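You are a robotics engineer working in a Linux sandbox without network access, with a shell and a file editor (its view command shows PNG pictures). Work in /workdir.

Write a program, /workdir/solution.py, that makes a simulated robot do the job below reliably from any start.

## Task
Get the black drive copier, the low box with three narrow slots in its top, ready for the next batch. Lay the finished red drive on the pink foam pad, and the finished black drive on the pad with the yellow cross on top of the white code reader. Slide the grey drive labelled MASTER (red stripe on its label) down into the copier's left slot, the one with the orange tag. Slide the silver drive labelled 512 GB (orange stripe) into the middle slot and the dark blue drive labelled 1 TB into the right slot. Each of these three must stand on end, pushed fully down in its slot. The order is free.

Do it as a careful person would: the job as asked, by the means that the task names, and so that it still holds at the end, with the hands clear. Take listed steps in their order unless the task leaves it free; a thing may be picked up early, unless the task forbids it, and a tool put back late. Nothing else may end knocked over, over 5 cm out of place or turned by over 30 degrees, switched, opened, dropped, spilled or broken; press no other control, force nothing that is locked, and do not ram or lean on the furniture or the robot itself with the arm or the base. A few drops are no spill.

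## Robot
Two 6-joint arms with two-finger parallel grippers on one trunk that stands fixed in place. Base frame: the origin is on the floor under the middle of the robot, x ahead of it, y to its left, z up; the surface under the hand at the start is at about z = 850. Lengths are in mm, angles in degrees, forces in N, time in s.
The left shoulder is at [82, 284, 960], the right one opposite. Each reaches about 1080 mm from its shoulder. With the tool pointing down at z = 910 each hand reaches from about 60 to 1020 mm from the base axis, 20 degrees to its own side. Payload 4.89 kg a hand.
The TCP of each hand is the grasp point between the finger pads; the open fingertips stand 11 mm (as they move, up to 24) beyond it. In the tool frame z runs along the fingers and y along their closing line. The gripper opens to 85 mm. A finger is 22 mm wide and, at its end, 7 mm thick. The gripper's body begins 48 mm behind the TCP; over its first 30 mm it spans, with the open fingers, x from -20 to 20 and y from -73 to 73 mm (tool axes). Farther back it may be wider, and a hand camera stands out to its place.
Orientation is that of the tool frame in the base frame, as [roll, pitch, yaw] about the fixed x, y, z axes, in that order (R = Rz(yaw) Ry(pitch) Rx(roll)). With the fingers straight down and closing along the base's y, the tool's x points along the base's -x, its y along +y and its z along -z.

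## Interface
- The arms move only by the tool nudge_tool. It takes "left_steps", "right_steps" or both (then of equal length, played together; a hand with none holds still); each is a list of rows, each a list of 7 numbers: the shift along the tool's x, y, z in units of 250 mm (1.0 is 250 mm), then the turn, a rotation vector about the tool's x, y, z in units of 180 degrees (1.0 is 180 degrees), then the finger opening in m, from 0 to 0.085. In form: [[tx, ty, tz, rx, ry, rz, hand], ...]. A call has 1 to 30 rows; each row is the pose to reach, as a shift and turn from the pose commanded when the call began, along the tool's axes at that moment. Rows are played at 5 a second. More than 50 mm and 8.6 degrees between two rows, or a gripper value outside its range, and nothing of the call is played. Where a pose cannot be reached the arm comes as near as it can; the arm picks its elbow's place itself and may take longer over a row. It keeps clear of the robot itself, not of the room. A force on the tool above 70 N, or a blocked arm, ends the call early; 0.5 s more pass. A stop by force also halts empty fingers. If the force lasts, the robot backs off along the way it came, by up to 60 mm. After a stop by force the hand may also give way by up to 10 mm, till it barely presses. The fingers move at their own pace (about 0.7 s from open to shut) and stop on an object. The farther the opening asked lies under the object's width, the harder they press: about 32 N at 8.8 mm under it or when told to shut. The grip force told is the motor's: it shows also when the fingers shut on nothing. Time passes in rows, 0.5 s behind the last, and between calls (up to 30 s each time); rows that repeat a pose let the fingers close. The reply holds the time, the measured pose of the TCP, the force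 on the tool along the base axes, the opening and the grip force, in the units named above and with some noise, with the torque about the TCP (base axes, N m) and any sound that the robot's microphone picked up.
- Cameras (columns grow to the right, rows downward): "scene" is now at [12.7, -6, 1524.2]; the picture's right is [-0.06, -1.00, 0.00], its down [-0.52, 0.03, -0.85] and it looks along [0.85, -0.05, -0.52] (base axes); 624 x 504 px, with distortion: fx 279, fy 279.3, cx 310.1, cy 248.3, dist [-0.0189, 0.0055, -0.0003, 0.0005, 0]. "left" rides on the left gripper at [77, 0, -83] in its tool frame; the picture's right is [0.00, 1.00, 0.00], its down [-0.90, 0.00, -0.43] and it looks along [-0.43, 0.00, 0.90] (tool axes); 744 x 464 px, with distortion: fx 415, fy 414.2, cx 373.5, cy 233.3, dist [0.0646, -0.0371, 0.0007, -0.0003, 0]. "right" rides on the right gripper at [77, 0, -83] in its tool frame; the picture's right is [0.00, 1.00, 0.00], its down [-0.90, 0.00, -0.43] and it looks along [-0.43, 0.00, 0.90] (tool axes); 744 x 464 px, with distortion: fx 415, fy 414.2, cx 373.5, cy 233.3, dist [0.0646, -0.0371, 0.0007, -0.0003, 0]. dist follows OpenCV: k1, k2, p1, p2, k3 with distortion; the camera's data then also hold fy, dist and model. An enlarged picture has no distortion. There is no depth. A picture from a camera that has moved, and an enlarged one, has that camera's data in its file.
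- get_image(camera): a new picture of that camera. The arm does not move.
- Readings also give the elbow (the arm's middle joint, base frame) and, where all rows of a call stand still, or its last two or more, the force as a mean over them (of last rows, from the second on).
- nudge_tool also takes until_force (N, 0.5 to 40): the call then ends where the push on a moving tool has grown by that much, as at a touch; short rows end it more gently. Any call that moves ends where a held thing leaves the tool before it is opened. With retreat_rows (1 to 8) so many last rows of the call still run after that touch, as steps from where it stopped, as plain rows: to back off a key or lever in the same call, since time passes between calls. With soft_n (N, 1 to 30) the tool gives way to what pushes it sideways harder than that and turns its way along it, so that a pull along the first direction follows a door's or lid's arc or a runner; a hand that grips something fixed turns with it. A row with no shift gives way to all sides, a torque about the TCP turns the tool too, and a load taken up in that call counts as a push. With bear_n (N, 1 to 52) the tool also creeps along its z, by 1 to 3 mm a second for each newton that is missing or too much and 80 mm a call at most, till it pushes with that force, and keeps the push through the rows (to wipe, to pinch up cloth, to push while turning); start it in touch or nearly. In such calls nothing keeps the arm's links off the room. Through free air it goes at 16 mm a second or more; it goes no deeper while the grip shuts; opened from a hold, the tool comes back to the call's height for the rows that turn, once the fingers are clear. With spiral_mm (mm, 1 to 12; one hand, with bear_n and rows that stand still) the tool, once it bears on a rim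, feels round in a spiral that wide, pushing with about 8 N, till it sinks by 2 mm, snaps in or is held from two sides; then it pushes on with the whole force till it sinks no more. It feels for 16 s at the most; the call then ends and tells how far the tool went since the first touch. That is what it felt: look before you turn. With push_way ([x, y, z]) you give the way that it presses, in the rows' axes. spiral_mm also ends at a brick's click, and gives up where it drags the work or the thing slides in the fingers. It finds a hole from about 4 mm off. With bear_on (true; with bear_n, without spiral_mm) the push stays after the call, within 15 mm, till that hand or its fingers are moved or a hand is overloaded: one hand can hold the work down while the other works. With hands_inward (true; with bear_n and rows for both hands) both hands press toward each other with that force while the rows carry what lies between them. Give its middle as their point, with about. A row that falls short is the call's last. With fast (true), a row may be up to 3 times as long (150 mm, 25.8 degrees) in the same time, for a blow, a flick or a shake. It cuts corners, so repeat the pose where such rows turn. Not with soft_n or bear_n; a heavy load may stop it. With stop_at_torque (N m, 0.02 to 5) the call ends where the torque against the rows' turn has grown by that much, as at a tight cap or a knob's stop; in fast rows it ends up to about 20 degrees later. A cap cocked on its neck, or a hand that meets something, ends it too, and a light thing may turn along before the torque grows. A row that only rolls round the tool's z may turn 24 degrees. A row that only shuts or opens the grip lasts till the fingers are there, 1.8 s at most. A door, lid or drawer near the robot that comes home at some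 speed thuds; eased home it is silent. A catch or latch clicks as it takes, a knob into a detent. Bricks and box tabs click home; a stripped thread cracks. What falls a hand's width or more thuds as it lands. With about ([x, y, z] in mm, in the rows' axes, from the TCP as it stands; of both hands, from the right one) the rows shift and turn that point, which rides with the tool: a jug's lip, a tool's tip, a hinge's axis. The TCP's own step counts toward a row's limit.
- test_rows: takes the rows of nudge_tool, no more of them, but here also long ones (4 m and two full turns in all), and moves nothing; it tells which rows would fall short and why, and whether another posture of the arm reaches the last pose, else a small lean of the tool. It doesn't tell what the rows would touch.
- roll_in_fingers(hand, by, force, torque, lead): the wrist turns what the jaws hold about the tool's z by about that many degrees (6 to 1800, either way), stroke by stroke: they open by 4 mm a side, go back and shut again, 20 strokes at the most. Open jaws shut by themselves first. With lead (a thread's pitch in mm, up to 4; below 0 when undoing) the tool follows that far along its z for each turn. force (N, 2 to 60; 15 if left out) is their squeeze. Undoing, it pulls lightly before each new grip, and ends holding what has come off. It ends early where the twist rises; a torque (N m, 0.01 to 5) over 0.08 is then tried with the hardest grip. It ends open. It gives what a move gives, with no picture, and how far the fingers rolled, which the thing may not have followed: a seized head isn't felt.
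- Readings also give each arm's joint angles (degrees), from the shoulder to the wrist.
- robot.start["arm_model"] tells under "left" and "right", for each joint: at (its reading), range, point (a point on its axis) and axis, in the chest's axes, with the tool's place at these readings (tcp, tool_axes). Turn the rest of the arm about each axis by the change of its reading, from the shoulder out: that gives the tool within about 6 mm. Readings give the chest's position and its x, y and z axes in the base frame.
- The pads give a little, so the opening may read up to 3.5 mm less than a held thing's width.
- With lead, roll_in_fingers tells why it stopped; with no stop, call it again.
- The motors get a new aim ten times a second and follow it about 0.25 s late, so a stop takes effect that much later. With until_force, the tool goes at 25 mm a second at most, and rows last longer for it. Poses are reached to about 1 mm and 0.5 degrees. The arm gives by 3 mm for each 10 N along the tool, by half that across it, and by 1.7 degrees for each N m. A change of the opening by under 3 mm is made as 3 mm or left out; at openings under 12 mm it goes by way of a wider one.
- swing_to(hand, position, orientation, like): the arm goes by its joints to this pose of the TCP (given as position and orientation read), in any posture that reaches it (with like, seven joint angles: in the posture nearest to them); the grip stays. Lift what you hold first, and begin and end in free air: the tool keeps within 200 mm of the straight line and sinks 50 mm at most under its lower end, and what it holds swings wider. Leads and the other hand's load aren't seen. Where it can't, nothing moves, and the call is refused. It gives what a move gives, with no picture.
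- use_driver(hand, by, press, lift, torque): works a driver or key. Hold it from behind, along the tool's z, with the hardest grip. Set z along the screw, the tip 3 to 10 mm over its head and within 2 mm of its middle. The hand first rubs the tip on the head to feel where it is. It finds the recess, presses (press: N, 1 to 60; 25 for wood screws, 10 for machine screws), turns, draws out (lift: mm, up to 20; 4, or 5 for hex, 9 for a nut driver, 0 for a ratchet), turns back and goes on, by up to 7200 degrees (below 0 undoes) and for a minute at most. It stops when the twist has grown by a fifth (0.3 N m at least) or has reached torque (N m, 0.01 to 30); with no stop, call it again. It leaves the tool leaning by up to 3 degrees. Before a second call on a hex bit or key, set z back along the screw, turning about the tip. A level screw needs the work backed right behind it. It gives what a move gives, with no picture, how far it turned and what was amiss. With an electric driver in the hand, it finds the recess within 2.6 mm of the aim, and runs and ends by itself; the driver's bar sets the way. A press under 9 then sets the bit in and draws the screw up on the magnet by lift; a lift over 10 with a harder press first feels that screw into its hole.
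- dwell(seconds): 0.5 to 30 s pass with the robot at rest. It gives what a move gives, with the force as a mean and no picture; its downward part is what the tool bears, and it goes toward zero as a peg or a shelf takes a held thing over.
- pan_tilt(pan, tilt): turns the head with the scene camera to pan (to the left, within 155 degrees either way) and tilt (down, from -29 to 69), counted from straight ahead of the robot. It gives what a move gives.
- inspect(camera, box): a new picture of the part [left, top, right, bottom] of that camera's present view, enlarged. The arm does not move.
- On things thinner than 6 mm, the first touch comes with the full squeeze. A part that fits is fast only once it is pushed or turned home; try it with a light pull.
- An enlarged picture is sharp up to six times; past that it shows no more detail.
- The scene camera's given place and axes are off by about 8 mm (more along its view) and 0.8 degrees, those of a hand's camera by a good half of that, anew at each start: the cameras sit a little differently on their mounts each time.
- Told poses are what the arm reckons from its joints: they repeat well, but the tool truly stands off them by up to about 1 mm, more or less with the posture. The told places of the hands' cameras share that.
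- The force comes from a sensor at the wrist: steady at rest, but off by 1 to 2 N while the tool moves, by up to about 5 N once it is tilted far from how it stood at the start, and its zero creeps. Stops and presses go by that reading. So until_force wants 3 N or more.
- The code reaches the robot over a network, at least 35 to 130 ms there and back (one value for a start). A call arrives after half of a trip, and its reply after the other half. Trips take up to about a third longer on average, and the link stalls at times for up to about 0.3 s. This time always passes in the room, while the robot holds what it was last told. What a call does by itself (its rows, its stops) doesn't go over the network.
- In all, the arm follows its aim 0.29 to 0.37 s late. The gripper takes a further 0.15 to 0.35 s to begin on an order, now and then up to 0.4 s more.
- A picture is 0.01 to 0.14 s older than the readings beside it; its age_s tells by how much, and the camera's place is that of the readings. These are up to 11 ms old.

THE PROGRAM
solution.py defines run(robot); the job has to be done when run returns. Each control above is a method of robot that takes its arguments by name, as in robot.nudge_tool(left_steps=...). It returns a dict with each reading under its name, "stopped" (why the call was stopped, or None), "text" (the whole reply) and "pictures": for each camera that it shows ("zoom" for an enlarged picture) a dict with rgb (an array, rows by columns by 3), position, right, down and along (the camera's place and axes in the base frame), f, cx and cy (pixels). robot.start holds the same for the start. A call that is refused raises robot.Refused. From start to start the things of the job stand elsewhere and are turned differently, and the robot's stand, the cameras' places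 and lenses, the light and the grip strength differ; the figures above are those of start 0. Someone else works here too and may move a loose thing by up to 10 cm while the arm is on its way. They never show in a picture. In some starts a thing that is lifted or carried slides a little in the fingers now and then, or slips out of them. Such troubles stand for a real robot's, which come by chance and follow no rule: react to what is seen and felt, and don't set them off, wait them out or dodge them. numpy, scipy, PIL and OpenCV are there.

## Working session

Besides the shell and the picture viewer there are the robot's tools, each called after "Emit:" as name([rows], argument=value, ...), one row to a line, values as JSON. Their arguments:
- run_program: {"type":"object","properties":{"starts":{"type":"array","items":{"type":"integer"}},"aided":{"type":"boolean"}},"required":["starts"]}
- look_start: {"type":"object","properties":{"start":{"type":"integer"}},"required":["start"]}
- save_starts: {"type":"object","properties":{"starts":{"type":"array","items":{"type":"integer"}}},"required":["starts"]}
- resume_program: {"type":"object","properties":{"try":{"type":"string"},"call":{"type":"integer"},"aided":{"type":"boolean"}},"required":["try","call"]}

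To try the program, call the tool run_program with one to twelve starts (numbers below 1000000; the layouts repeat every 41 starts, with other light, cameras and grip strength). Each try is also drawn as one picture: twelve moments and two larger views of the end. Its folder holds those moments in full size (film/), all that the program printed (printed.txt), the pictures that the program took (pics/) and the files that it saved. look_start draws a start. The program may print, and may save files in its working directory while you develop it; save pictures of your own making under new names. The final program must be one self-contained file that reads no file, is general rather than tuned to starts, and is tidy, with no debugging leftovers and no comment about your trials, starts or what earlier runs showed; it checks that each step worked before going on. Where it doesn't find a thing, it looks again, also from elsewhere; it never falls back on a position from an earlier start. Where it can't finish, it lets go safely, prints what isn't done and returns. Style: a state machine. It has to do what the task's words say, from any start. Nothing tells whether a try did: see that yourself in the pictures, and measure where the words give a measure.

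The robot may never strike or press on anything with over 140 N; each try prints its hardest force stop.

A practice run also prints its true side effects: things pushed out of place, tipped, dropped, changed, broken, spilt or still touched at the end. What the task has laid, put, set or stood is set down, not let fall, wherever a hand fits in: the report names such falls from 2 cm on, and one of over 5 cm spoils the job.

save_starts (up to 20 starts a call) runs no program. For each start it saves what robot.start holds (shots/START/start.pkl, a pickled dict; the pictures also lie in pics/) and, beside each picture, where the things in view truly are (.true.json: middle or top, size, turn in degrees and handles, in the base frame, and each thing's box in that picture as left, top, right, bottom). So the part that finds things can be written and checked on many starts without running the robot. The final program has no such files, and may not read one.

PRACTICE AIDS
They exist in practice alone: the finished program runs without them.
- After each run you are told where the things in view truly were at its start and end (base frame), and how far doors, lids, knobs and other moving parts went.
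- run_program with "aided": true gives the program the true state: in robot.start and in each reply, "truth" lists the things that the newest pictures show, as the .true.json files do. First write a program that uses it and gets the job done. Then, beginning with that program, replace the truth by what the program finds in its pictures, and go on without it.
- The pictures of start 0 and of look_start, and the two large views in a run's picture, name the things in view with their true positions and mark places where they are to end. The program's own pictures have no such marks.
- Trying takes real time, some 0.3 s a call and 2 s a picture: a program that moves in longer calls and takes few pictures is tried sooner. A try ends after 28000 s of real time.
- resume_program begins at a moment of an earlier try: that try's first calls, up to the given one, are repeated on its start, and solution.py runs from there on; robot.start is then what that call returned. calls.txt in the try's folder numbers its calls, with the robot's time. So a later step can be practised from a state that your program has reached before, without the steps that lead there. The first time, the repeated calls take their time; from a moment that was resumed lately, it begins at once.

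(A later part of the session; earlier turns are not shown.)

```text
truly, at the start (base frame, mm): solid-state drive middle [768.0, -1.0, 935.0], turned -95.0 degrees; antistatic foam pad middle [565.0, -90.0, 863.0]; solid-state drive middle [759.0, -111.0, 935.0], turned -95.0 degrees; code reader pad top [560.0, -401.0, 912.0], turned -95.0 degrees; solid-state drive middle [590.0, 277.0, 855.0], turned -178.0 degrees; solid-state drive middle [517.0, 136.0, 855.0], turned 91.0 degrees; solid-state drive middle [574.0, 29.0, 855.0], turned -5.0 degrees; pen middle [581.0, -197.0, 855.0], turned -9.0 degrees; drive copier power switch middle [658.0, -139.0, 885.0], turned to 7.0 degrees (shut -7.0, open 7.0); solvent dispenser middle [702.0, 245.0, 894.0], turned -95.0 degrees; drive copier stop button middle [666.0, -66.0, 896.0], slid to -0.0 (shut 0.0, open 2.0); code reader scan button middle [482.0, -427.0, 886.0], slid to -0.0 (shut 0.0, open 2.0); drive copier mode dial middle [667.0, 40.0, 891.0], turned to -60.0 degrees (shut -60.0, open 60.0); drive copier start button middle [670.0, -25.0, 896.0], slid to -0.0 (shut 0.0, open 2.0); desiccator nitrogen valve middle [773.0, 291.0, 900.0], turned to -0.0 degrees (shut 0.0, open 90.0); cleanroom wiper middle [610.0, 397.0, 853.0], its own corners [[558.0, 452.0, 851.0], [556.0, 447.0, 851.0], [560.0, 445.0, 852.0], [567.0, 448.0, 854.0]], 30% lying open
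truly, at the end (base frame, mm): solid-state drive middle [563.0, -90.0, 880.0], turned -2.0 degrees; antistatic foam pad middle [565.0, -91.0, 863.0]; solid-state drive middle [559.0, -399.0, 917.0], turned -3.0 degrees; code reader pad top [560.0, -401.0, 912.0], turned -95.0 degrees; solid-state drive middle [777.0, 109.0, 940.0], turned 176.0 degrees; drive copier source slot top [776.0, 108.0, 890.0], turned -95.0 degrees; solid-state drive middle [768.0, -1.0, 940.0], turned -5.0 degrees; drive copier middle slot top [768.0, -1.0, 890.0], turned -95.0 degrees; solid-state drive middle [758.0, -111.0, 940.0], turned -4.0 degrees; code reader scan button middle [482.0, -427.0, 886.0], slid to -0.0 (shut 0.0, open 2.0); memory card middle [584.0, 515.0, 852.0], turned -85.0 degrees; cleanroom wiper middle [610.0, 397.0, 853.0], its own corners [[558.0, 452.0, 851.0], [556.0, 447.0, 851.0], [560.0, 445.0, 852.0], [567.0, 448.0, 854.0]], 30% lying open; flash drive middle [638.0, 501.0, 855.0], turned -103.0 degrees; flash module middle [587.0, 615.0, 851.0], turned -90.0 degrees; desiccator door middle [815.0, 420.0, 1114.0], turned to 0.0 degrees (shut 0.0, open 105.0)
truly, parts that move: drive copier power switch turns from -7 (shut) to 7 (open) degrees: 7 at the start, 7 to 7 on the way, 7 at the end; drive copier stop button slides from 0 (shut) to 2 (open) mm: -0 at the start, -0 to -0 on the way, -0 at the end; code reader scan button slides from 0 (shut) to 2 (open) mm: -0 at the start, -0 to -0 on the way, -0 at the end; drive copier mode dial turns from -60 (shut) to 60 (open) degrees: -60 at the start, -60 to -60 on the way, -60 at the end; drive copier start button slides from 0 (shut) to 2 (open) mm: -0 at the start, -0 to -0 on the way, -0 at the end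; desiccator nitrogen valve turns from 0 (shut) to 90 (open) degrees: -0 at the start, -0 to -0 on the way, -0 at the end; desiccator door turns from 0 (shut) to 105 (open) degrees: 0 at the start, 0 to 0 on the way, 0 at the end; desiccator power switch turns from -7 (shut) to 7 (open) degrees: 7 at the start, 7 to 7 on the way, 7 at the end
All five drives are in place.

start 4127: the program ran to its end; ended at 346 s after 203 calls; force stops 0; side effects: none; picture: runs/028_start4127/film.png
truly, at the start (base frame, mm): solid-state drive middle [802.0, 103.0, 935.0], turned -91.0 degrees; antistatic foam pad middle [605.0, 2.0, 863.0]; solid-state drive middle [800.0, -7.0, 935.0], turned -91.0 degrees; code reader pad top [619.0, -309.0, 912.0], turned -91.0 degrees; solid-state drive middle [618.0, 361.0, 855.0], turned 5.0 degrees; drive copier source slot top [804.0, 213.0, 890.0], turned -91.0 degrees; solid-state drive middle [609.0, 227.0, 855.0], turned -2.0 degrees; solid-state drive middle [599.0, 115.0, 855.0], turned -60.0 degrees; desiccator door middle [823.0, 526.0, 1114.0], turned to 0.0 degrees (shut 0.0, open 105.0); solvent dispenser middle [721.0, 345.0, 894.0], turned -91.0 degrees; desiccator nitrogen valve middle [789.0, 395.0, 900.0], turned to -0.0 degrees (shut 0.0, open 90.0); cleanroom wiper middle [621.0, 491.0, 853.0], its own corners [[565.0, 543.0, 851.0], [563.0, 538.0, 851.0], [568.0, 536.0, 852.0], [574.0, 539.0, 854.0]], 30% lying open; antistatic brush middle [744.0, 500.0, 857.0], turned -88.0 degrees; desiccator power switch middle [826.0, 497.0, 896.0], turned to 7.0 degrees (shut -7.0, open 7.0); memory module middle [983.0, 429.0, 1122.0], turned -3.0 degrees; drive copier mode dial middle [698.0,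 138.0, 891.0], turned to -60.0 degrees (shut -60.0, open 60.0)
truly, at the end (base frame, mm): solid-state drive middle [604.0, 3.0, 880.0], turned 1.0 degrees; antistatic foam pad middle [605.0, 1.0, 863.0]; solid-state drive middle [616.0, -306.0, 917.0], turned -1.0 degrees; code reader pad top [619.0, -309.0, 912.0], turned -91.0 degrees; solid-state drive middle [804.0, 213.0, 940.0], turned 163.0 degrees; drive copier source slot top [804.0, 213.0, 890.0], turned -91.0 degrees; solid-state drive middle [802.0, 103.0, 940.0], turned -176.0 degrees; drive copier middle slot top [802.0, 103.0, 890.0], turned -91.0 degrees; solid-state drive middle [799.0, -6.0, 940.0], turned -6.0 degrees; code reader scan button middle [542.0, -339.0, 886.0], slid to -0.0 (shut 0.0, open 2.0); cleanroom wiper middle [621.0, 491.0, 853.0], its own corners [[565.0, 543.0, 851.0], [563.0, 538.0, 851.0], [568.0, 536.0, 852.0], [574.0, 539.0, 854.0]], 30% lying open; memory card middle [587.0, 607.0, 852.0], turned -81.0 degrees
truly, parts that move: desiccator door turns from 0 (shut) to 105 (open) degrees: 0 at the start, 0 to 0 on the way, 0 at the end; desiccator nitrogen valve turns from 0 (shut) to 90 (open) degrees: -0 at the start, -0 to -0 on the way, -0 at the end; desiccator power switch turns from -7 (shut) to 7 (open) degrees: 7 at the start, 7 to 7 on the way, 7 at the end; drive copier mode dial turns from -60 (shut) to 60 (open) degrees: -60 at the start, -60 to -60 on the way, -60 at the end; drive copier power switch turns from -7 (shut) to 7 (open) degrees: 7 at the start, 7 to 7 on the way, 7 at the end; drive copier stop button slides from 0 (shut) to 2 (open) mm: -0 at the start, -0 to -0 on the way, -0 at the end; code reader scan button slides from 0 (shut)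 to 2 (open) mm: -0 at the start, -0 to -0 on the way, -0 at the end; drive copier start button slides from 0 (shut) to 2 (open) mm: -0 at the start, -0 to -0 on the way, -0 at the end
LAY (master): the drive left the fingers
All five drives are in place.

start 4103: the program ran to its end; ended at 341 s after 203 calls; force stops 0; side effects: none; picture: runs/028_start4103/film.png
truly, at the start (base frame, mm): solid-state drive middle [826.0, 131.0, 935.0], turned -86.0 degrees; antistatic foam pad middle [639.0, 12.0, 863.0]; solid-state drive middle [834.0, 22.0, 935.0], turned -86.0 degrees; code reader pad top [682.0, -296.0, 912.0], turned -86.0 degrees; solid-state drive middle [582.0, 371.0, 855.0], turned -12.0 degrees; solid-state drive middle [622.0, 236.0, 855.0], turned 3.0 degrees; solid-state drive middle [608.0, 117.0, 855.0], turned 142.0 degrees; drive copier mode dial middle [719.0, 156.0, 891.0], turned to -60.0 degrees (shut -60.0, open 60.0); solvent dispenser middle [723.0, 364.0, 894.0], turned -86.0 degrees; code reader scan button middle [609.0, -333.0, 886.0], slid to -0.0 (shut 0.0, open 2.0); pen middle [672.0, -91.0, 855.0], turned 0.0 degrees; drive copier start button middle [732.0, 93.0, 896.0], slid to -0.0 (shut 0.0, open 2.0); drive copier power switch middle [739.0, -21.0, 885.0], turned to 7.0 degrees (shut -7.0, open 7.0); drive copier stop button middle [735.0, 52.0, 896.0], slid to -0.0 (shut 0.0, open 2.0); desiccator nitrogen valve middle [786.0, 420.0, 900.0], turned to -0.0 degrees (shut 0.0, open 90.0); cleanroom wiper middle [609.0, 501.0, 853.0], its own corners [[548.0, 547.0, 851.0], [547.0, 541.0, 851.0], [552.0, 540.0, 852.0], [558.0, 544.0, 854.0]], 30% lying open
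truly, at the end (base frame, mm): solid-state drive middle [637.0, 15.0, 880.0], turned 6.0 degrees; antistatic foam pad middle [639.0, 11.0, 863.0]; solid-state drive middle [682.0, -294.0, 917.0], turned 4.0 degrees; code reader pad top [682.0, -296.0, 912.0], turned -86.0 degrees; solid-state drive middle [817.0, 240.0, 940.0], turned -154.0 degrees; drive copier source slot top [817.0, 241.0, 890.0], turned -86.0 degrees; solid-state drive middle [826.0, 130.0, 940.0], turned -86.0 degrees; drive copier middle slot top [826.0, 131.0, 890.0], turned -86.0 degrees; solid-state drive middle [833.0, 21.0, 940.0], turned -176.0 degrees; code reader scan button middle [609.0, -333.0, 886.0], slid to -0.0 (shut 0.0, open 2.0); cleanroom wiper middle [609.0, 501.0, 853.0], its own corners [[548.0, 547.0, 851.0], [547.0, 541.0, 851.0], [552.0, 540.0, 852.0], [558.0, 544.0, 854.0]], 30% lying open; memory card middle [564.0, 613.0, 852.0], turned -76.0 degrees; desiccator door middle [807.0, 554.0, 1114.0], turned to 0.0 degrees (shut 0.0, open 105.0); flash drive middle [619.0, 607.0, 855.0], turned -94.0 degrees
truly, parts that move: drive copier mode dial turns from -60 (shut) to 60 (open) degrees: -60 at the start, -60 to -60 on the way, -60 at the end; code reader scan button slides from 0 (shut) to 2 (open) mm: -0 at the start, -0 to -0 on the way, -0 at the end; drive copier start button slides from 0 (shut) to 2 (open) mm: -0 at the start, -0 to -0 on the way, -0 at the end; drive copier power switch turns from -7 (shut) to 7 (open) degrees: 7 at the start, 7 to 7 on the way, 7 at the end; drive copier stop button slides from 0 (shut) to 2 (open) mm: -0 at the start, -0 to -0 on the way, -0 at the end; desiccator nitrogen valve turns from 0 (shut) to 90 (open) degrees: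 -0 at the start, -0 to -0 on the way, -0 at the end; desiccator door turns from 0 (shut) to 105 (open) degrees: 0 at the start, 0 to 0 on the way, 0 at the end; desiccator power switch turns from -7 (shut) to 7 (open) degrees: 7 at the start, 7 to 7 on the way, 7 at the end
LAY (blue): the drive left the fingers
All five drives are in place.

start 38: the program ran to its end; ended at 317 s after 200 calls; force stops 0; side effects: none; picture: runs/028_start38/film.png
truly, at the start (base frame, mm): solid-state drive middle [887.0, 72.0, 935.0], turned -95.0 degrees; antistatic foam pad middle [683.0, -17.0, 863.0]; solid-state drive middle [877.0, -38.0, 935.0], turned -95.0 degrees; code reader pad top [677.0, -327.0, 912.0], turned -95.0 degrees; solid-state drive middle [699.0, 341.0, 855.0], turned -82.0 degrees; solid-state drive middle [703.0, 208.0, 855.0], turned -6.0 degrees; solid-state drive middle [634.0, 113.0, 855.0], turned 159.0 degrees; pen middle [699.0, -123.0, 855.0], turned -9.0 degrees; code reader scan button middle [599.0, -353.0, 886.0], slid to -0.0 (shut 0.0, open 2.0); drive copier power switch middle [777.0, -65.0, 885.0], turned to 7.0 degrees (shut -7.0, open 7.0); drive copier stop button middle [785.0, 7.0, 896.0], slid to -0.0 (shut 0.0, open 2.0); drive copier start button middle [788.0, 48.0, 896.0], slid to -0.0 (shut 0.0, open 2.0); drive copier mode dial middle [786.0, 113.0, 891.0], turned to -60.0 degrees (shut -60.0, open 60.0); solvent dispenser middle [822.0, 318.0, 894.0], turned -95.0 degrees; cleanroom wiper middle [731.0, 471.0, 853.0], its own corners [[679.0, 526.0, 851.0], [677.0, 521.0, 851.0], [681.0, 519.0, 852.0], [688.0, 522.0, 854.0]], 30% lying open
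truly, at the end (base frame, mm): solid-state drive middle [682.0, -15.0, 880.0], turned -2.0 degrees; antistatic foam pad middle [683.0, -17.0, 863.0]; solid-state drive middle [676.0, -326.0, 917.0], turned -5.0 degrees; code reader pad top [677.0, -327.0, 912.0], turned -95.0 degrees; solid-state drive middle [895.0, 180.0, 940.0], turned -22.0 degrees; drive copier source slot top [896.0, 181.0, 890.0], turned -95.0 degrees; solid-state drive middle [887.0, 71.0, 940.0], turned 175.0 degrees; drive copier middle slot top [887.0, 72.0, 890.0], turned -95.0 degrees; solid-state drive middle [877.0, -38.0, 940.0], turned -7.0 degrees; code reader scan button middle [599.0, -353.0, 886.0], slid to -0.0 (shut 0.0, open 2.0)
truly, parts that move: code reader scan button slides from 0 (shut) to 2 (open) mm: -0 at the start, -0 to -0 on the way, -0 at the end; drive copier power switch turns from -7 (shut) to 7 (open) degrees: 7 at the start, 7 to 7 on the way, 7 at the end; drive copier stop button slides from 0 (shut) to 2 (open) mm: -0 at the start, -0 to -0 on the way, -0 at the end; drive copier start button slides from 0 (shut) to 2 (open) mm: -0 at the start, -0 to -0 on the way, -0 at the end; drive copier mode dial turns from -60 (shut) to 60 (open) degrees: -60 at the start, -60 to -60 on the way, -60 at the end; desiccator nitrogen valve turns from 0 (shut) to 90 (open) degrees: -0 at the start, -0 to -0 on the way, -0 at the end; desiccator power switch turns from -7 (shut) to 7 (open) degrees: 7 at the start, 7 to 7 on the way, 7 at the end; test bench cards drawer slides from 0 (shut) to 380 (open) mm: 0 at the start, 0 to 0 on the way, 0 at the end
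GRASP (blue): the drive left the fingers
All five drives are in place.

start 39: the program ran to its end; ended at 299 s after 192 calls; force stops 0; side effects: none; picture: runs/028_start39/film.png
truly, at the start (base frame, mm): solid-state drive middle [853.0, 112.0, 935.0], turned -91.0 degrees; antistatic foam pad middle [655.0, 12.0, 863.0]; solid-state drive middle [850.0, 2.0, 935.0], turned -91.0 degrees; code reader pad top [667.0, -298.0, 912.0], turned -91.0 degrees; solid-state drive middle [628.0, 356.0, 855.0], turned -99.0 degrees; solid-state drive middle [647.0, 235.0, 855.0], turned 16.0 degrees; solid-state drive middle [597.0, 114.0, 855.0], turned -164.0 degrees; cleanroom wiper middle [674.0, 501.0, 853.0], its own corners [[618.0, 554.0, 851.0], [616.0, 548.0, 851.0], [621.0, 546.0, 852.0], [628.0, 550.0, 854.0]], 30% lying open; solvent dispenser middle [774.0, 354.0, 894.0], turned -91.0 degrees; desiccator door middle [877.0, 535.0, 1114.0], turned to 0.0 degrees (shut 0.0, open 105.0); code reader scan button middle [590.0, -328.0, 886.0], slid to -0.0 (shut 0.0, open 2.0); memory card middle [641.0, 618.0, 852.0], turned -81.0 degrees; desiccator nitrogen valve middle [842.0, 404.0, 900.0], turned to -0.0 degrees (shut 0.0, open 90.0); flash drive middle [695.0, 606.0, 855.0], turned -99.0 degrees; antistatic brush middle [798.0, 510.0, 857.0], turned -88.0 degrees; pen middle [677.0, -94.0, 855.0], turned -5.0 degrees
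truly, at the end (base frame, mm): solid-state drive middle [653.0, 12.0, 880.0], turned 0.0 degrees; antistatic foam pad middle [655.0, 12.0, 863.0]; solid-state drive middle [666.0, -297.0, 917.0], turned -2.0 degrees; code reader pad top [667.0, -298.0, 912.0], turned -91.0 degrees; solid-state drive middle [855.0, 221.0, 940.0], turned 0.0 degrees; drive copier source slot top [856.0, 222.0, 890.0], turned -91.0 degrees; solid-state drive middle [851.0, 111.0, 940.0], turned 27.0 degrees; drive copier middle slot top [853.0, 112.0, 890.0], turned -91.0 degrees; solid-state drive middle [850.0, 2.0, 940.0], turned -155.0 degrees; code reader scan button middle [590.0, -328.0, 886.0], slid to -0.0 (shut 0.0, open 2.0)
truly, parts that move: desiccator door turns from 0 (shut) to 105 (open) degrees: 0 at the start, 0 to 0 on the way, 0 at the end; code reader scan button slides from 0 (shut) to 2 (open) mm: -0 at the start, -0 to -0 on the way, -0 at the end; desiccator nitrogen valve turns from 0 (shut) to 90 (open) degrees: -0 at the start, -0 to -0 on the way, -0 at the end; drive copier power switch turns from -7 (shut) to 7 (open) degrees: 7 at the start, 7 to 7 on the way, 7 at the end; drive copier start button slides from 0 (shut) to 2 (open) mm: -0 at the start, -0 to -0 on the way, -0 at the end; drive copier mode dial turns from -60 (shut) to 60 (open) degrees: -60 at the start, -60 to -60 on the way, -60 at the end; drive copier stop button slides from 0 (shut) to 2 (open) mm: -0 at the start, -0 to -0 on the way, -0 at the end; desiccator power switch turns from -7 (shut) to 7 (open) degrees: 7 at the start, 7 to 7 on the way, 7 at the end
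All five drives are in place.

start 40: the program ran to its end; ended at 335 s after 203 calls; force stops 0; side effects: none; picture: runs/028_start40/film.png
truly, at the start (base frame, mm): solid-state drive middle [858.0, 77.0, 935.0], turned -89.0 degrees; antistatic foam pad middle [665.0, -32.0, 863.0]; solid-state drive middle [860.0, -33.0, 935.0], turned -89.0 degrees; code reader pad top [692.0, -341.0, 912.0], turned -89.0 degrees; solid-state drive middle [635.0, 319.0, 855.0], turned -68.0 degrees; solid-state drive middle [660.0, 193.0, 855.0], turned 0.0 degrees; solid-state drive middle [618.0, 104.0, 855.0], turned 0.0 degrees; pen middle [693.0, -136.0, 855.0], turned -3.0 degrees; drive copier power switch middle [763.0, -70.0, 885.0], turned to 7.0 degrees (shut -7.0, open 7.0); code reader scan button middle [617.0, -375.0, 886.0], slid to -0.0 (shut 0.0, open 2.0); drive copier stop button middle [764.0, 2.0, 896.0], slid to -0.0 (shut 0.0, open 2.0); drive copier start button middle [763.0, 44.0, 896.0], slid to -0.0 (shut 0.0, open 2.0); solvent dispenser middle [768.0, 315.0, 894.0], turned -89.0 degrees; drive copier mode dial middle [753.0, 108.0, 891.0], turned to -60.0 degrees (shut -60.0, open 60.0); cleanroom wiper middle [661.0, 458.0, 853.0], its own corners [[603.0, 507.0, 851.0], [601.0, 502.0, 851.0], [606.0, 500.0, 852.0], [613.0, 504.0, 854.0]], 30% lying open; desiccator door middle [862.0, 501.0, 1114.0], turned to 0.0 degrees (shut 0.0, open 105.0)
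truly, at the end (base frame, mm): solid-state drive middle [666.0, -32.0, 880.0], turned 3.0 degrees; antistatic foam pad middle [665.0, -32.0, 863.0]; solid-state drive middle [692.0, -339.0, 917.0], turned -89.0 degrees; code reader pad top [692.0, -341.0, 912.0], turned -89.0 degrees; solid-state drive middle [856.0, 187.0, 940.0], turned 1.0 degrees; drive copier source slot top [855.0, 187.0, 890.0], turned -89.0 degrees; solid-state drive middle [857.0, 78.0, 940.0], turned 1.0 degrees; drive copier middle slot top [858.0, 77.0, 890.0], turned -89.0 degrees; solid-state drive middle [860.0, -33.0, 940.0], turned -62.0 degrees; code reader scan button middle [617.0, -375.0, 886.0], slid to -0.0 (shut 0.0, open 2.0); memory card middle [622.0, 572.0, 852.0], turned -79.0 degrees; cleanroom wiper middle [661.0, 458.0, 853.0], its own corners [[603.0, 507.0, 851.0], [601.0, 502.0, 851.0], [606.0, 500.0, 852.0], [613.0, 504.0, 854.0]], 30% lying open
truly, parts that move: drive copier power switch turns from -7 (shut) to 7 (open) degrees: 7 at the start, 7 to 7 on the way, 7 at the end; code reader scan button slides from 0 (shut) to 2 (open) mm: -0 at the start, -0 to -0 on the way, -0 at the end; drive copier stop button slides from 0 (shut) to 2 (open) mm: -0 at the start, -0 to -0 on the way, -0 at the end; drive copier start button slides from 0 (shut) to 2 (open) mm: -0 at the start, -0 to -0 on the way, -0 at the end; drive copier mode dial turns from -60 (shut) to 60 (open) degrees: -60 at the start, -60 to -60 on the way, -60 at the end; desiccator door turns from 0 (shut) to 105 (open) degrees: 0 at the start, 0 to 0 on the way, 0 at the end; desiccator nitrogen valve turns from 0 (shut) to 90 (open) degrees: -0 at the start, -0 to -0 on the way, -0 at the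 end; desiccator power switch turns from -7 (shut) to 7 (open) degrees: 7 at the start, 7 to 7 on the way, 7 at the end
LAY (master): the drive left the fingers
All five drives are in place.
```

```bash
cd /workdir && python3 - <<'E'
import cv2,glob,numpy as np
def sheet(runs,out):
    rows=[]
    for d in runs:
        fs=sorted(glob.glob(f'runs/{d}/pics/*_zoom.png'))[-5:]
        ims=[cv2.resize(cv2.imread(f),(280,226),interpolation=cv2.INTER_AREA) for f in fs]
        cv2.putText(ims[0],d[4:],(3,16),0,.55,(0,255,255),2)
        rows.append(np.hstack(ims))
    cv2.imwrite(out,np.vstack(rows))
S=[4118,4122,4131,4109,4124,4133,4135,4127,4103,38,39,40]
sheet([f'028_start{s}' for s in S[:6]],'view/end028a.png')
sheet([f'028_start{s}' for s in S[6:]],'view/end028b.png')
sheet([f'027_start{s}' for s in (31,9,26,29,28)],'view/end027.png')
E
for d in runs/027_* runs/028_*; do echo -n "$(basename $d):$(grep -c 'left the fingers' $d/printed.txt) "; done; echo; cat runs/02[78]_*/printed.txt | sort | uniq -c; ls runs/028_start40; head -c 900 runs/028_start40/calls.txt; md5sum solution.py
```

```text
027_start26:2 027_start28:3 027_start29:0 027_start31:0 027_start9:0 028_start38:1 028_start39:0 028_start40:1 028_start4103:1 028_start4109:0 028_start4118:1 028_start4122:1 028_start4124:1 028_start4127:1 028_start4131:3 028_start4133:1 028_start4135:0 
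     17 All five drives are in place.
      1 GRASP (black): the drive left the fingers
      1 GRASP (blue): the drive left the fingers
      1 INSERT (blue): the drive left the fingers
      1 INSERT (silver): the drive left the fingers
      1 LAY (black): the drive left the fingers
      3 LAY (blue): the drive left the fingers
      4 LAY (master): the drive left the fingers
      2 LAY (red): the drive left the fingers
      2 LAY (silver): the drive left the fingers
calls.txt
film
film.png
pics
printed.txt
solution.py
1 2.9 s nudge_tool
2 6.6 s nudge_tool
3 7.8 s pan_tilt
4 7.8 s get_image
5 7.9 s inspect
6 8.3 s inspect
7 8.9 s inspect
8 9.2 s inspect
9 17.5 s nudge_tool
10 17.5 s get_image
11 21.7 s nudge_tool
12 21.7 s get_image
13 25.1 s nudge_tool
14 25.1 s get_image
15 28.0 s nudge_tool
16 28.0 s get_image
17 31.1 s nudge_tool
18 31.1 s get_image
19 34.1 s nudge_tool
20 34.1 s get_image
21 38.6 s nudge_tool
22 38.6 s get_image
23 40.2 s nudge_tool
24 42.3 s nudge_tool
25 43.8 s nudge_tool
26 45.3 s nudge_tool
27 45.3 s get_image
28 50.7 s nudge_tool
29 55.8 s nudge_tool
30 55.9 s get_image
31 57.9 s nudge_tool
32 57.9 s get_image
33 59.3 s nudge_tool
34 61.2 s nudge_tool
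35 62.5 s nudge_tool
36 64.0 s nudge_tool
37 64.0 s get_image
38 70.8 s nudge_tool
39 70.9 s get_image
40 75.2 s nudge_tool
41 75.2 s get_image
42 76.8 s nudge_tool
43 78.8 s nudge_tool
44 80.2 s nudge_tool
45 81.6 s nudge_tool
87af2bd4a3923a769f7e3d938c77eb71  solution.py
```

View /workdir/view/end028a.png

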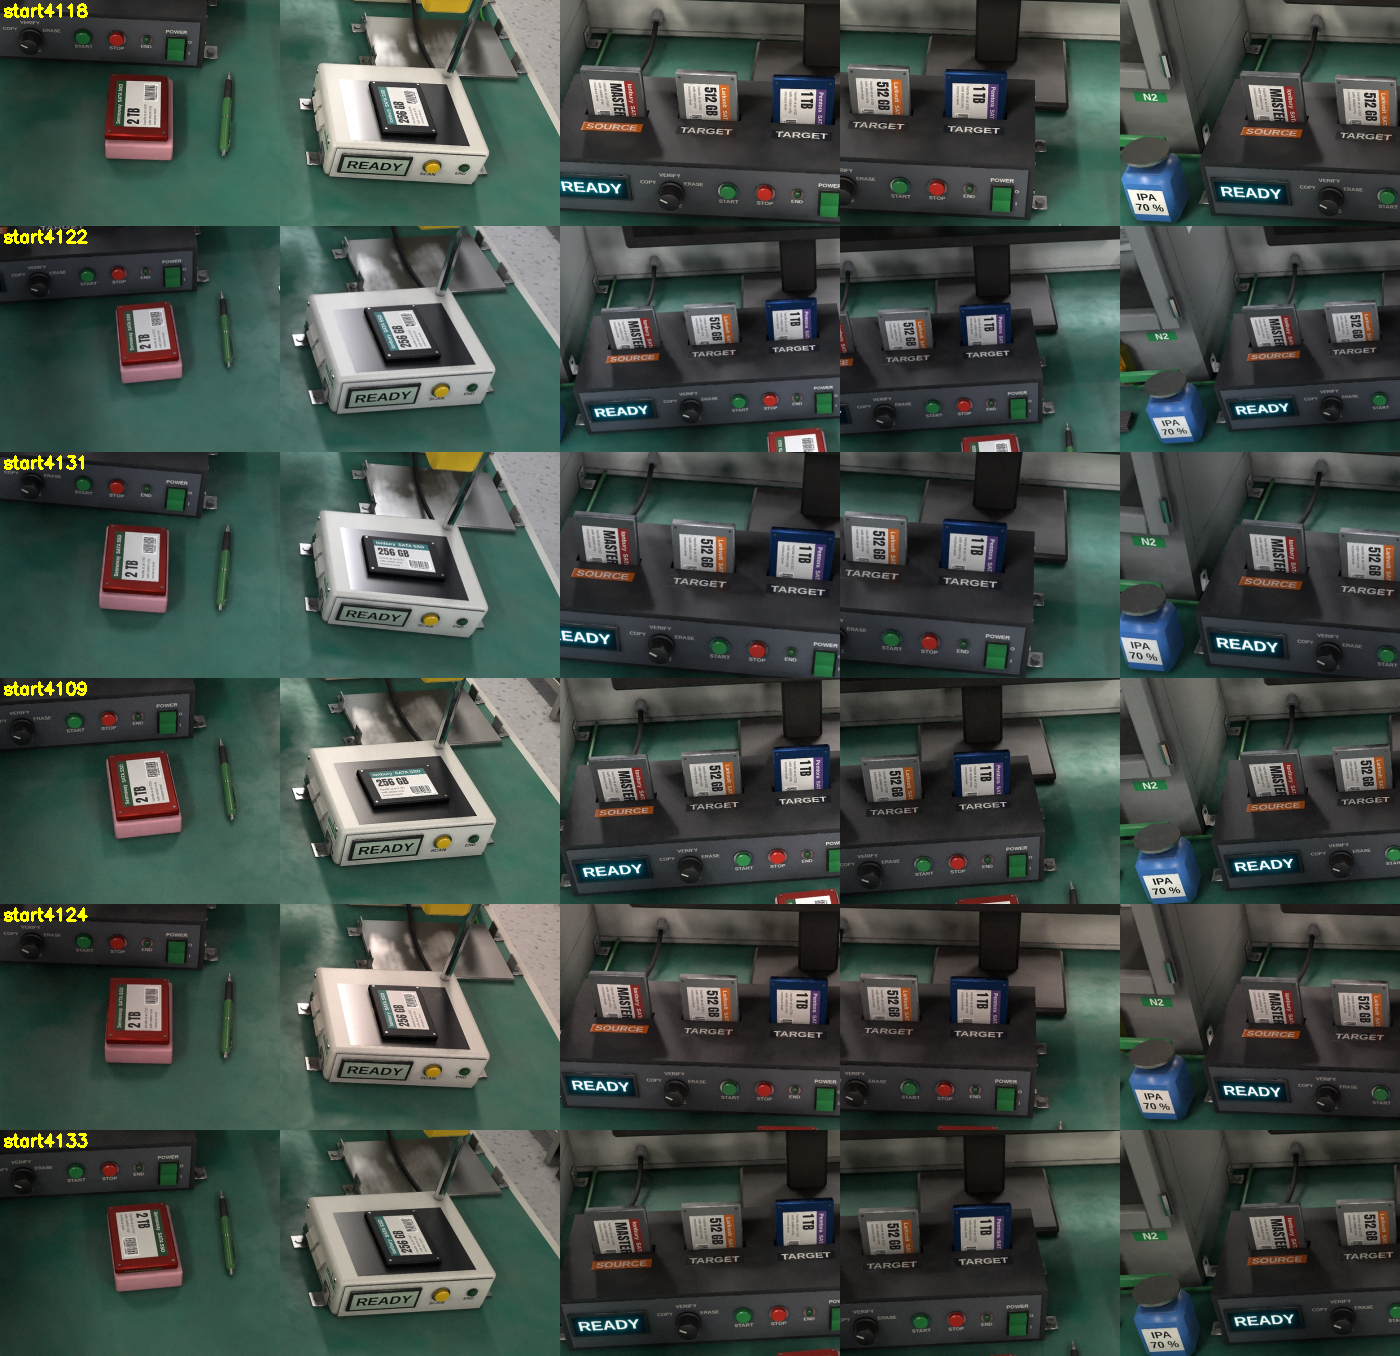

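View /workdir/view/end028b.png

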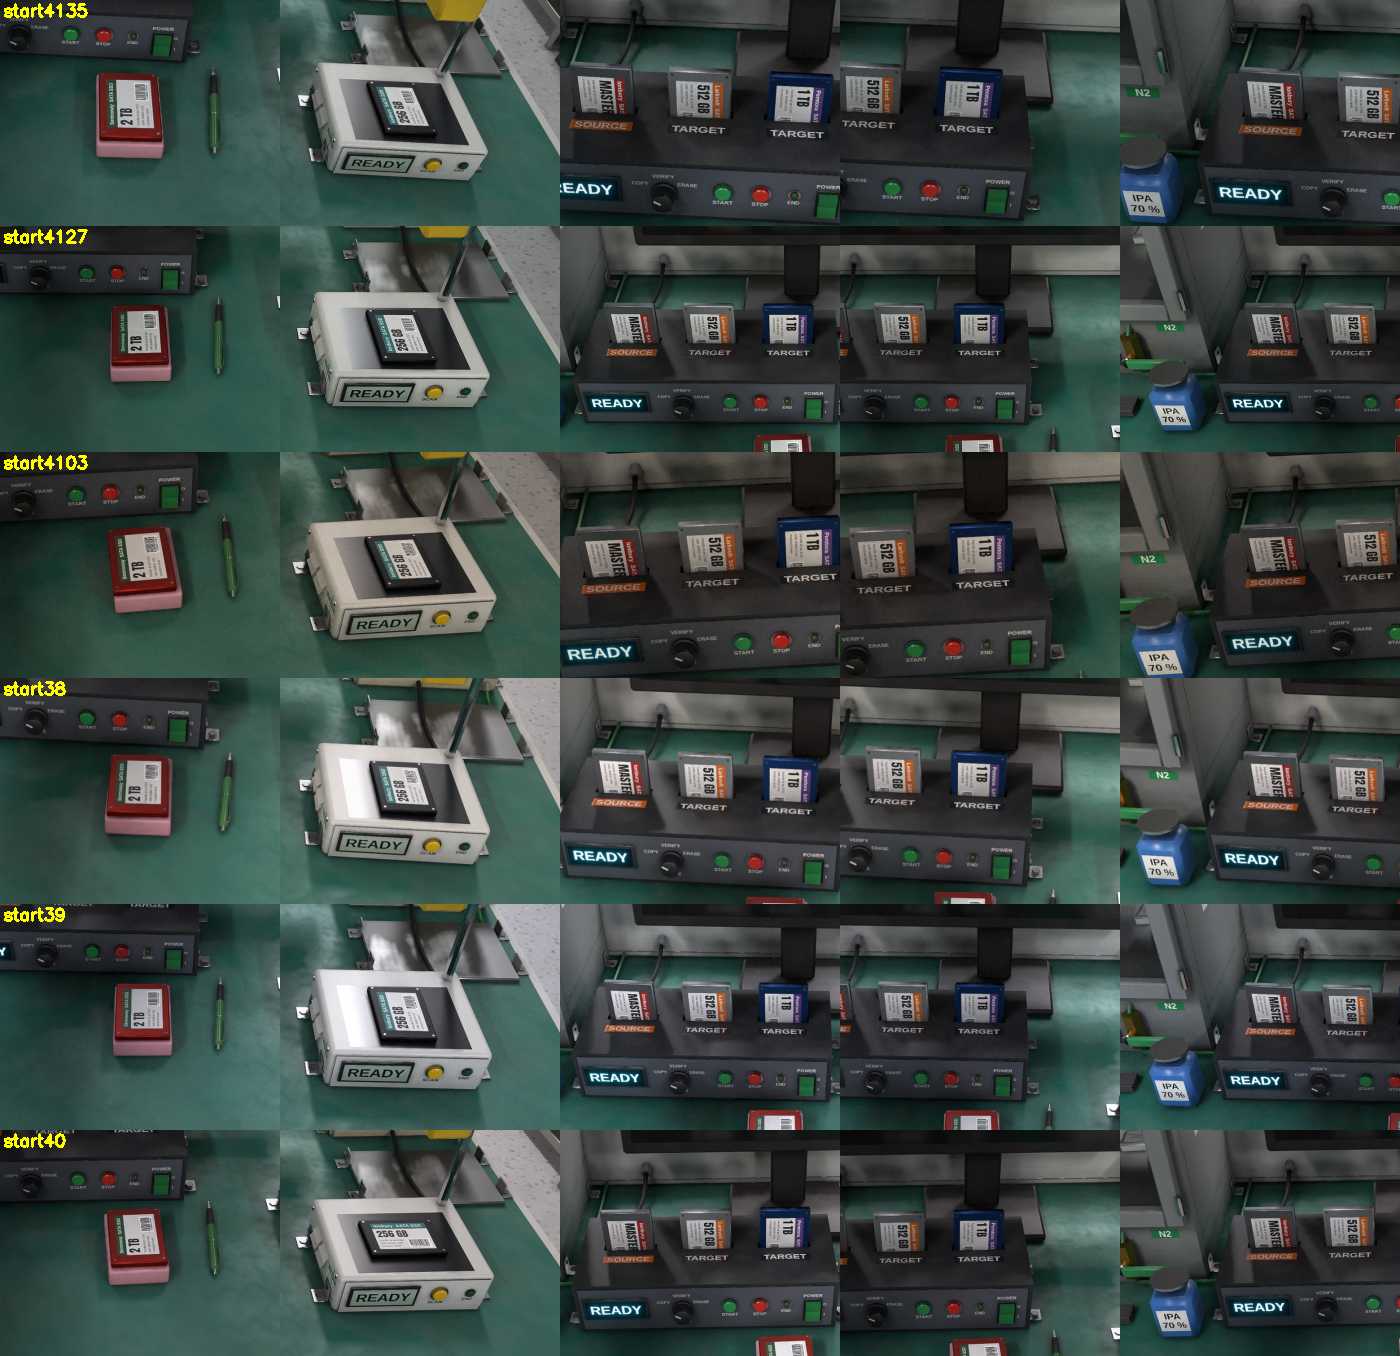

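View /workdir/view/end027.png

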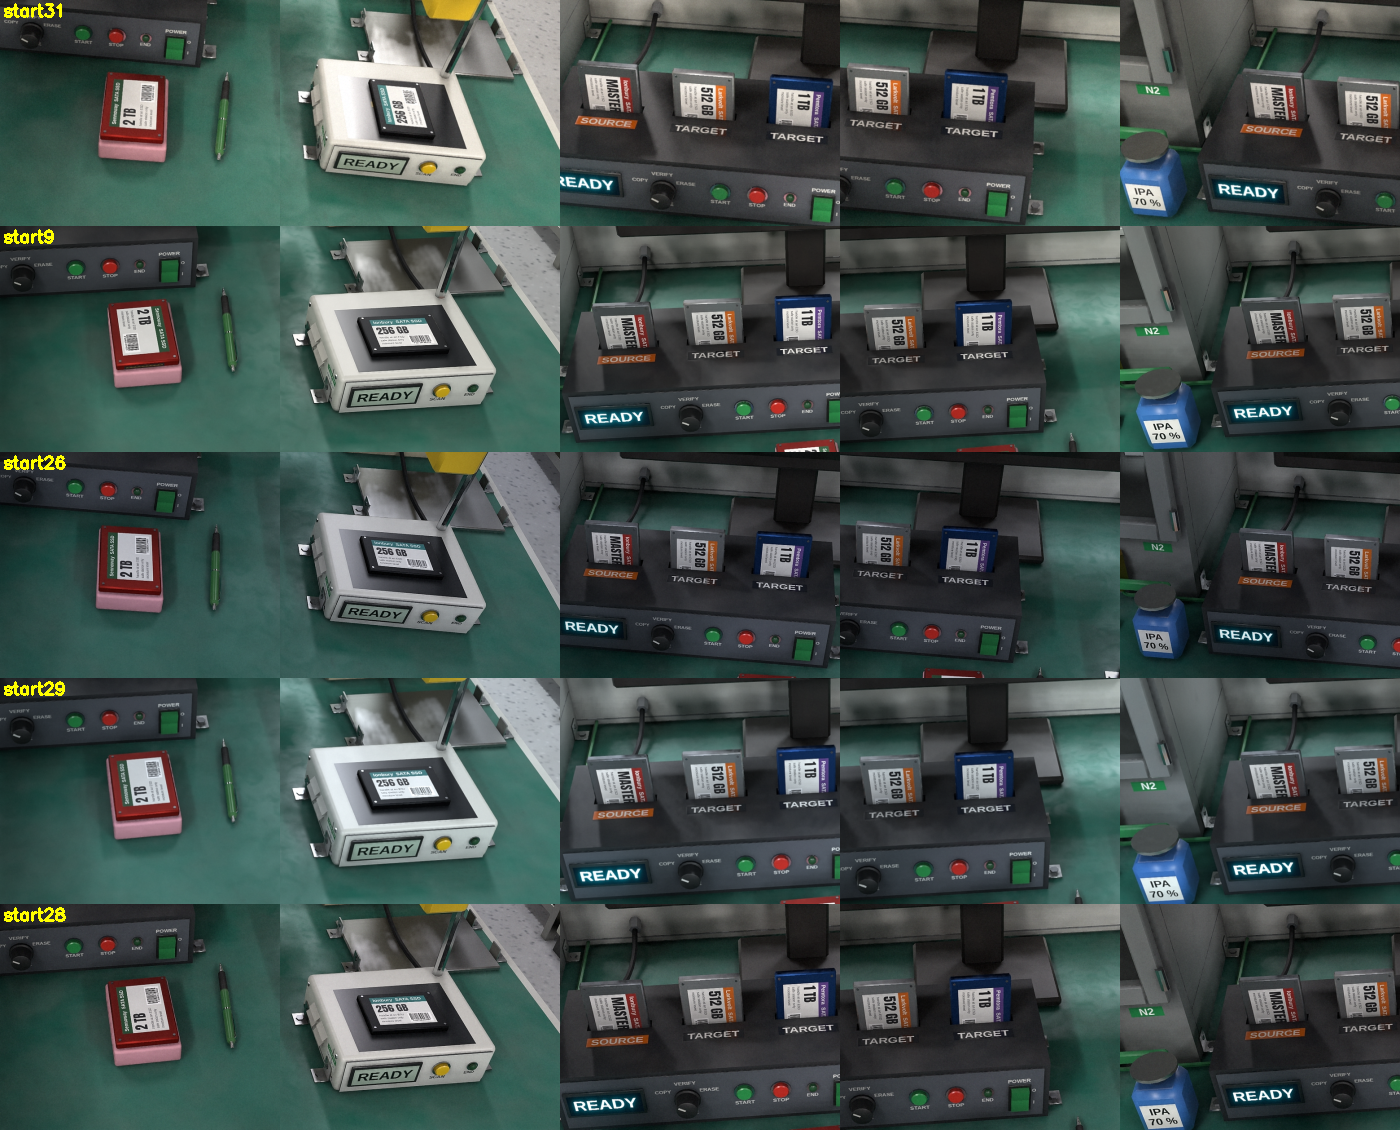

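```bash
cd /workdir && md5sum solution.py runs/027_start31/solution.py runs/028_start40/solution.py && grep -nE "truth|open\(|imread|imwrite|pickle|np\.load|np\.save|sleep|dwell|TODO|debug" solution.py; grep -n "print(" solution.py; python3 -m pyflakes solution.py 2>&1 | head -3; awk 'length>100' solution.py | wc -l
```

```text
87af2bd4a3923a769f7e3d938c77eb71  solution.py
87af2bd4a3923a769f7e3d938c77eb71  runs/027_start31/solution.py
87af2bd4a3923a769f7e3d938c77eb71  runs/028_start40/solution.py
1105:                print(f"{state.name} ({self.name or 'bench'}): {setback}")
1114:        print(f"Not in place: {', '.join(undone)}" if undone else "All five drives are in place.")
python3.13: No module named pyflakes
0
```

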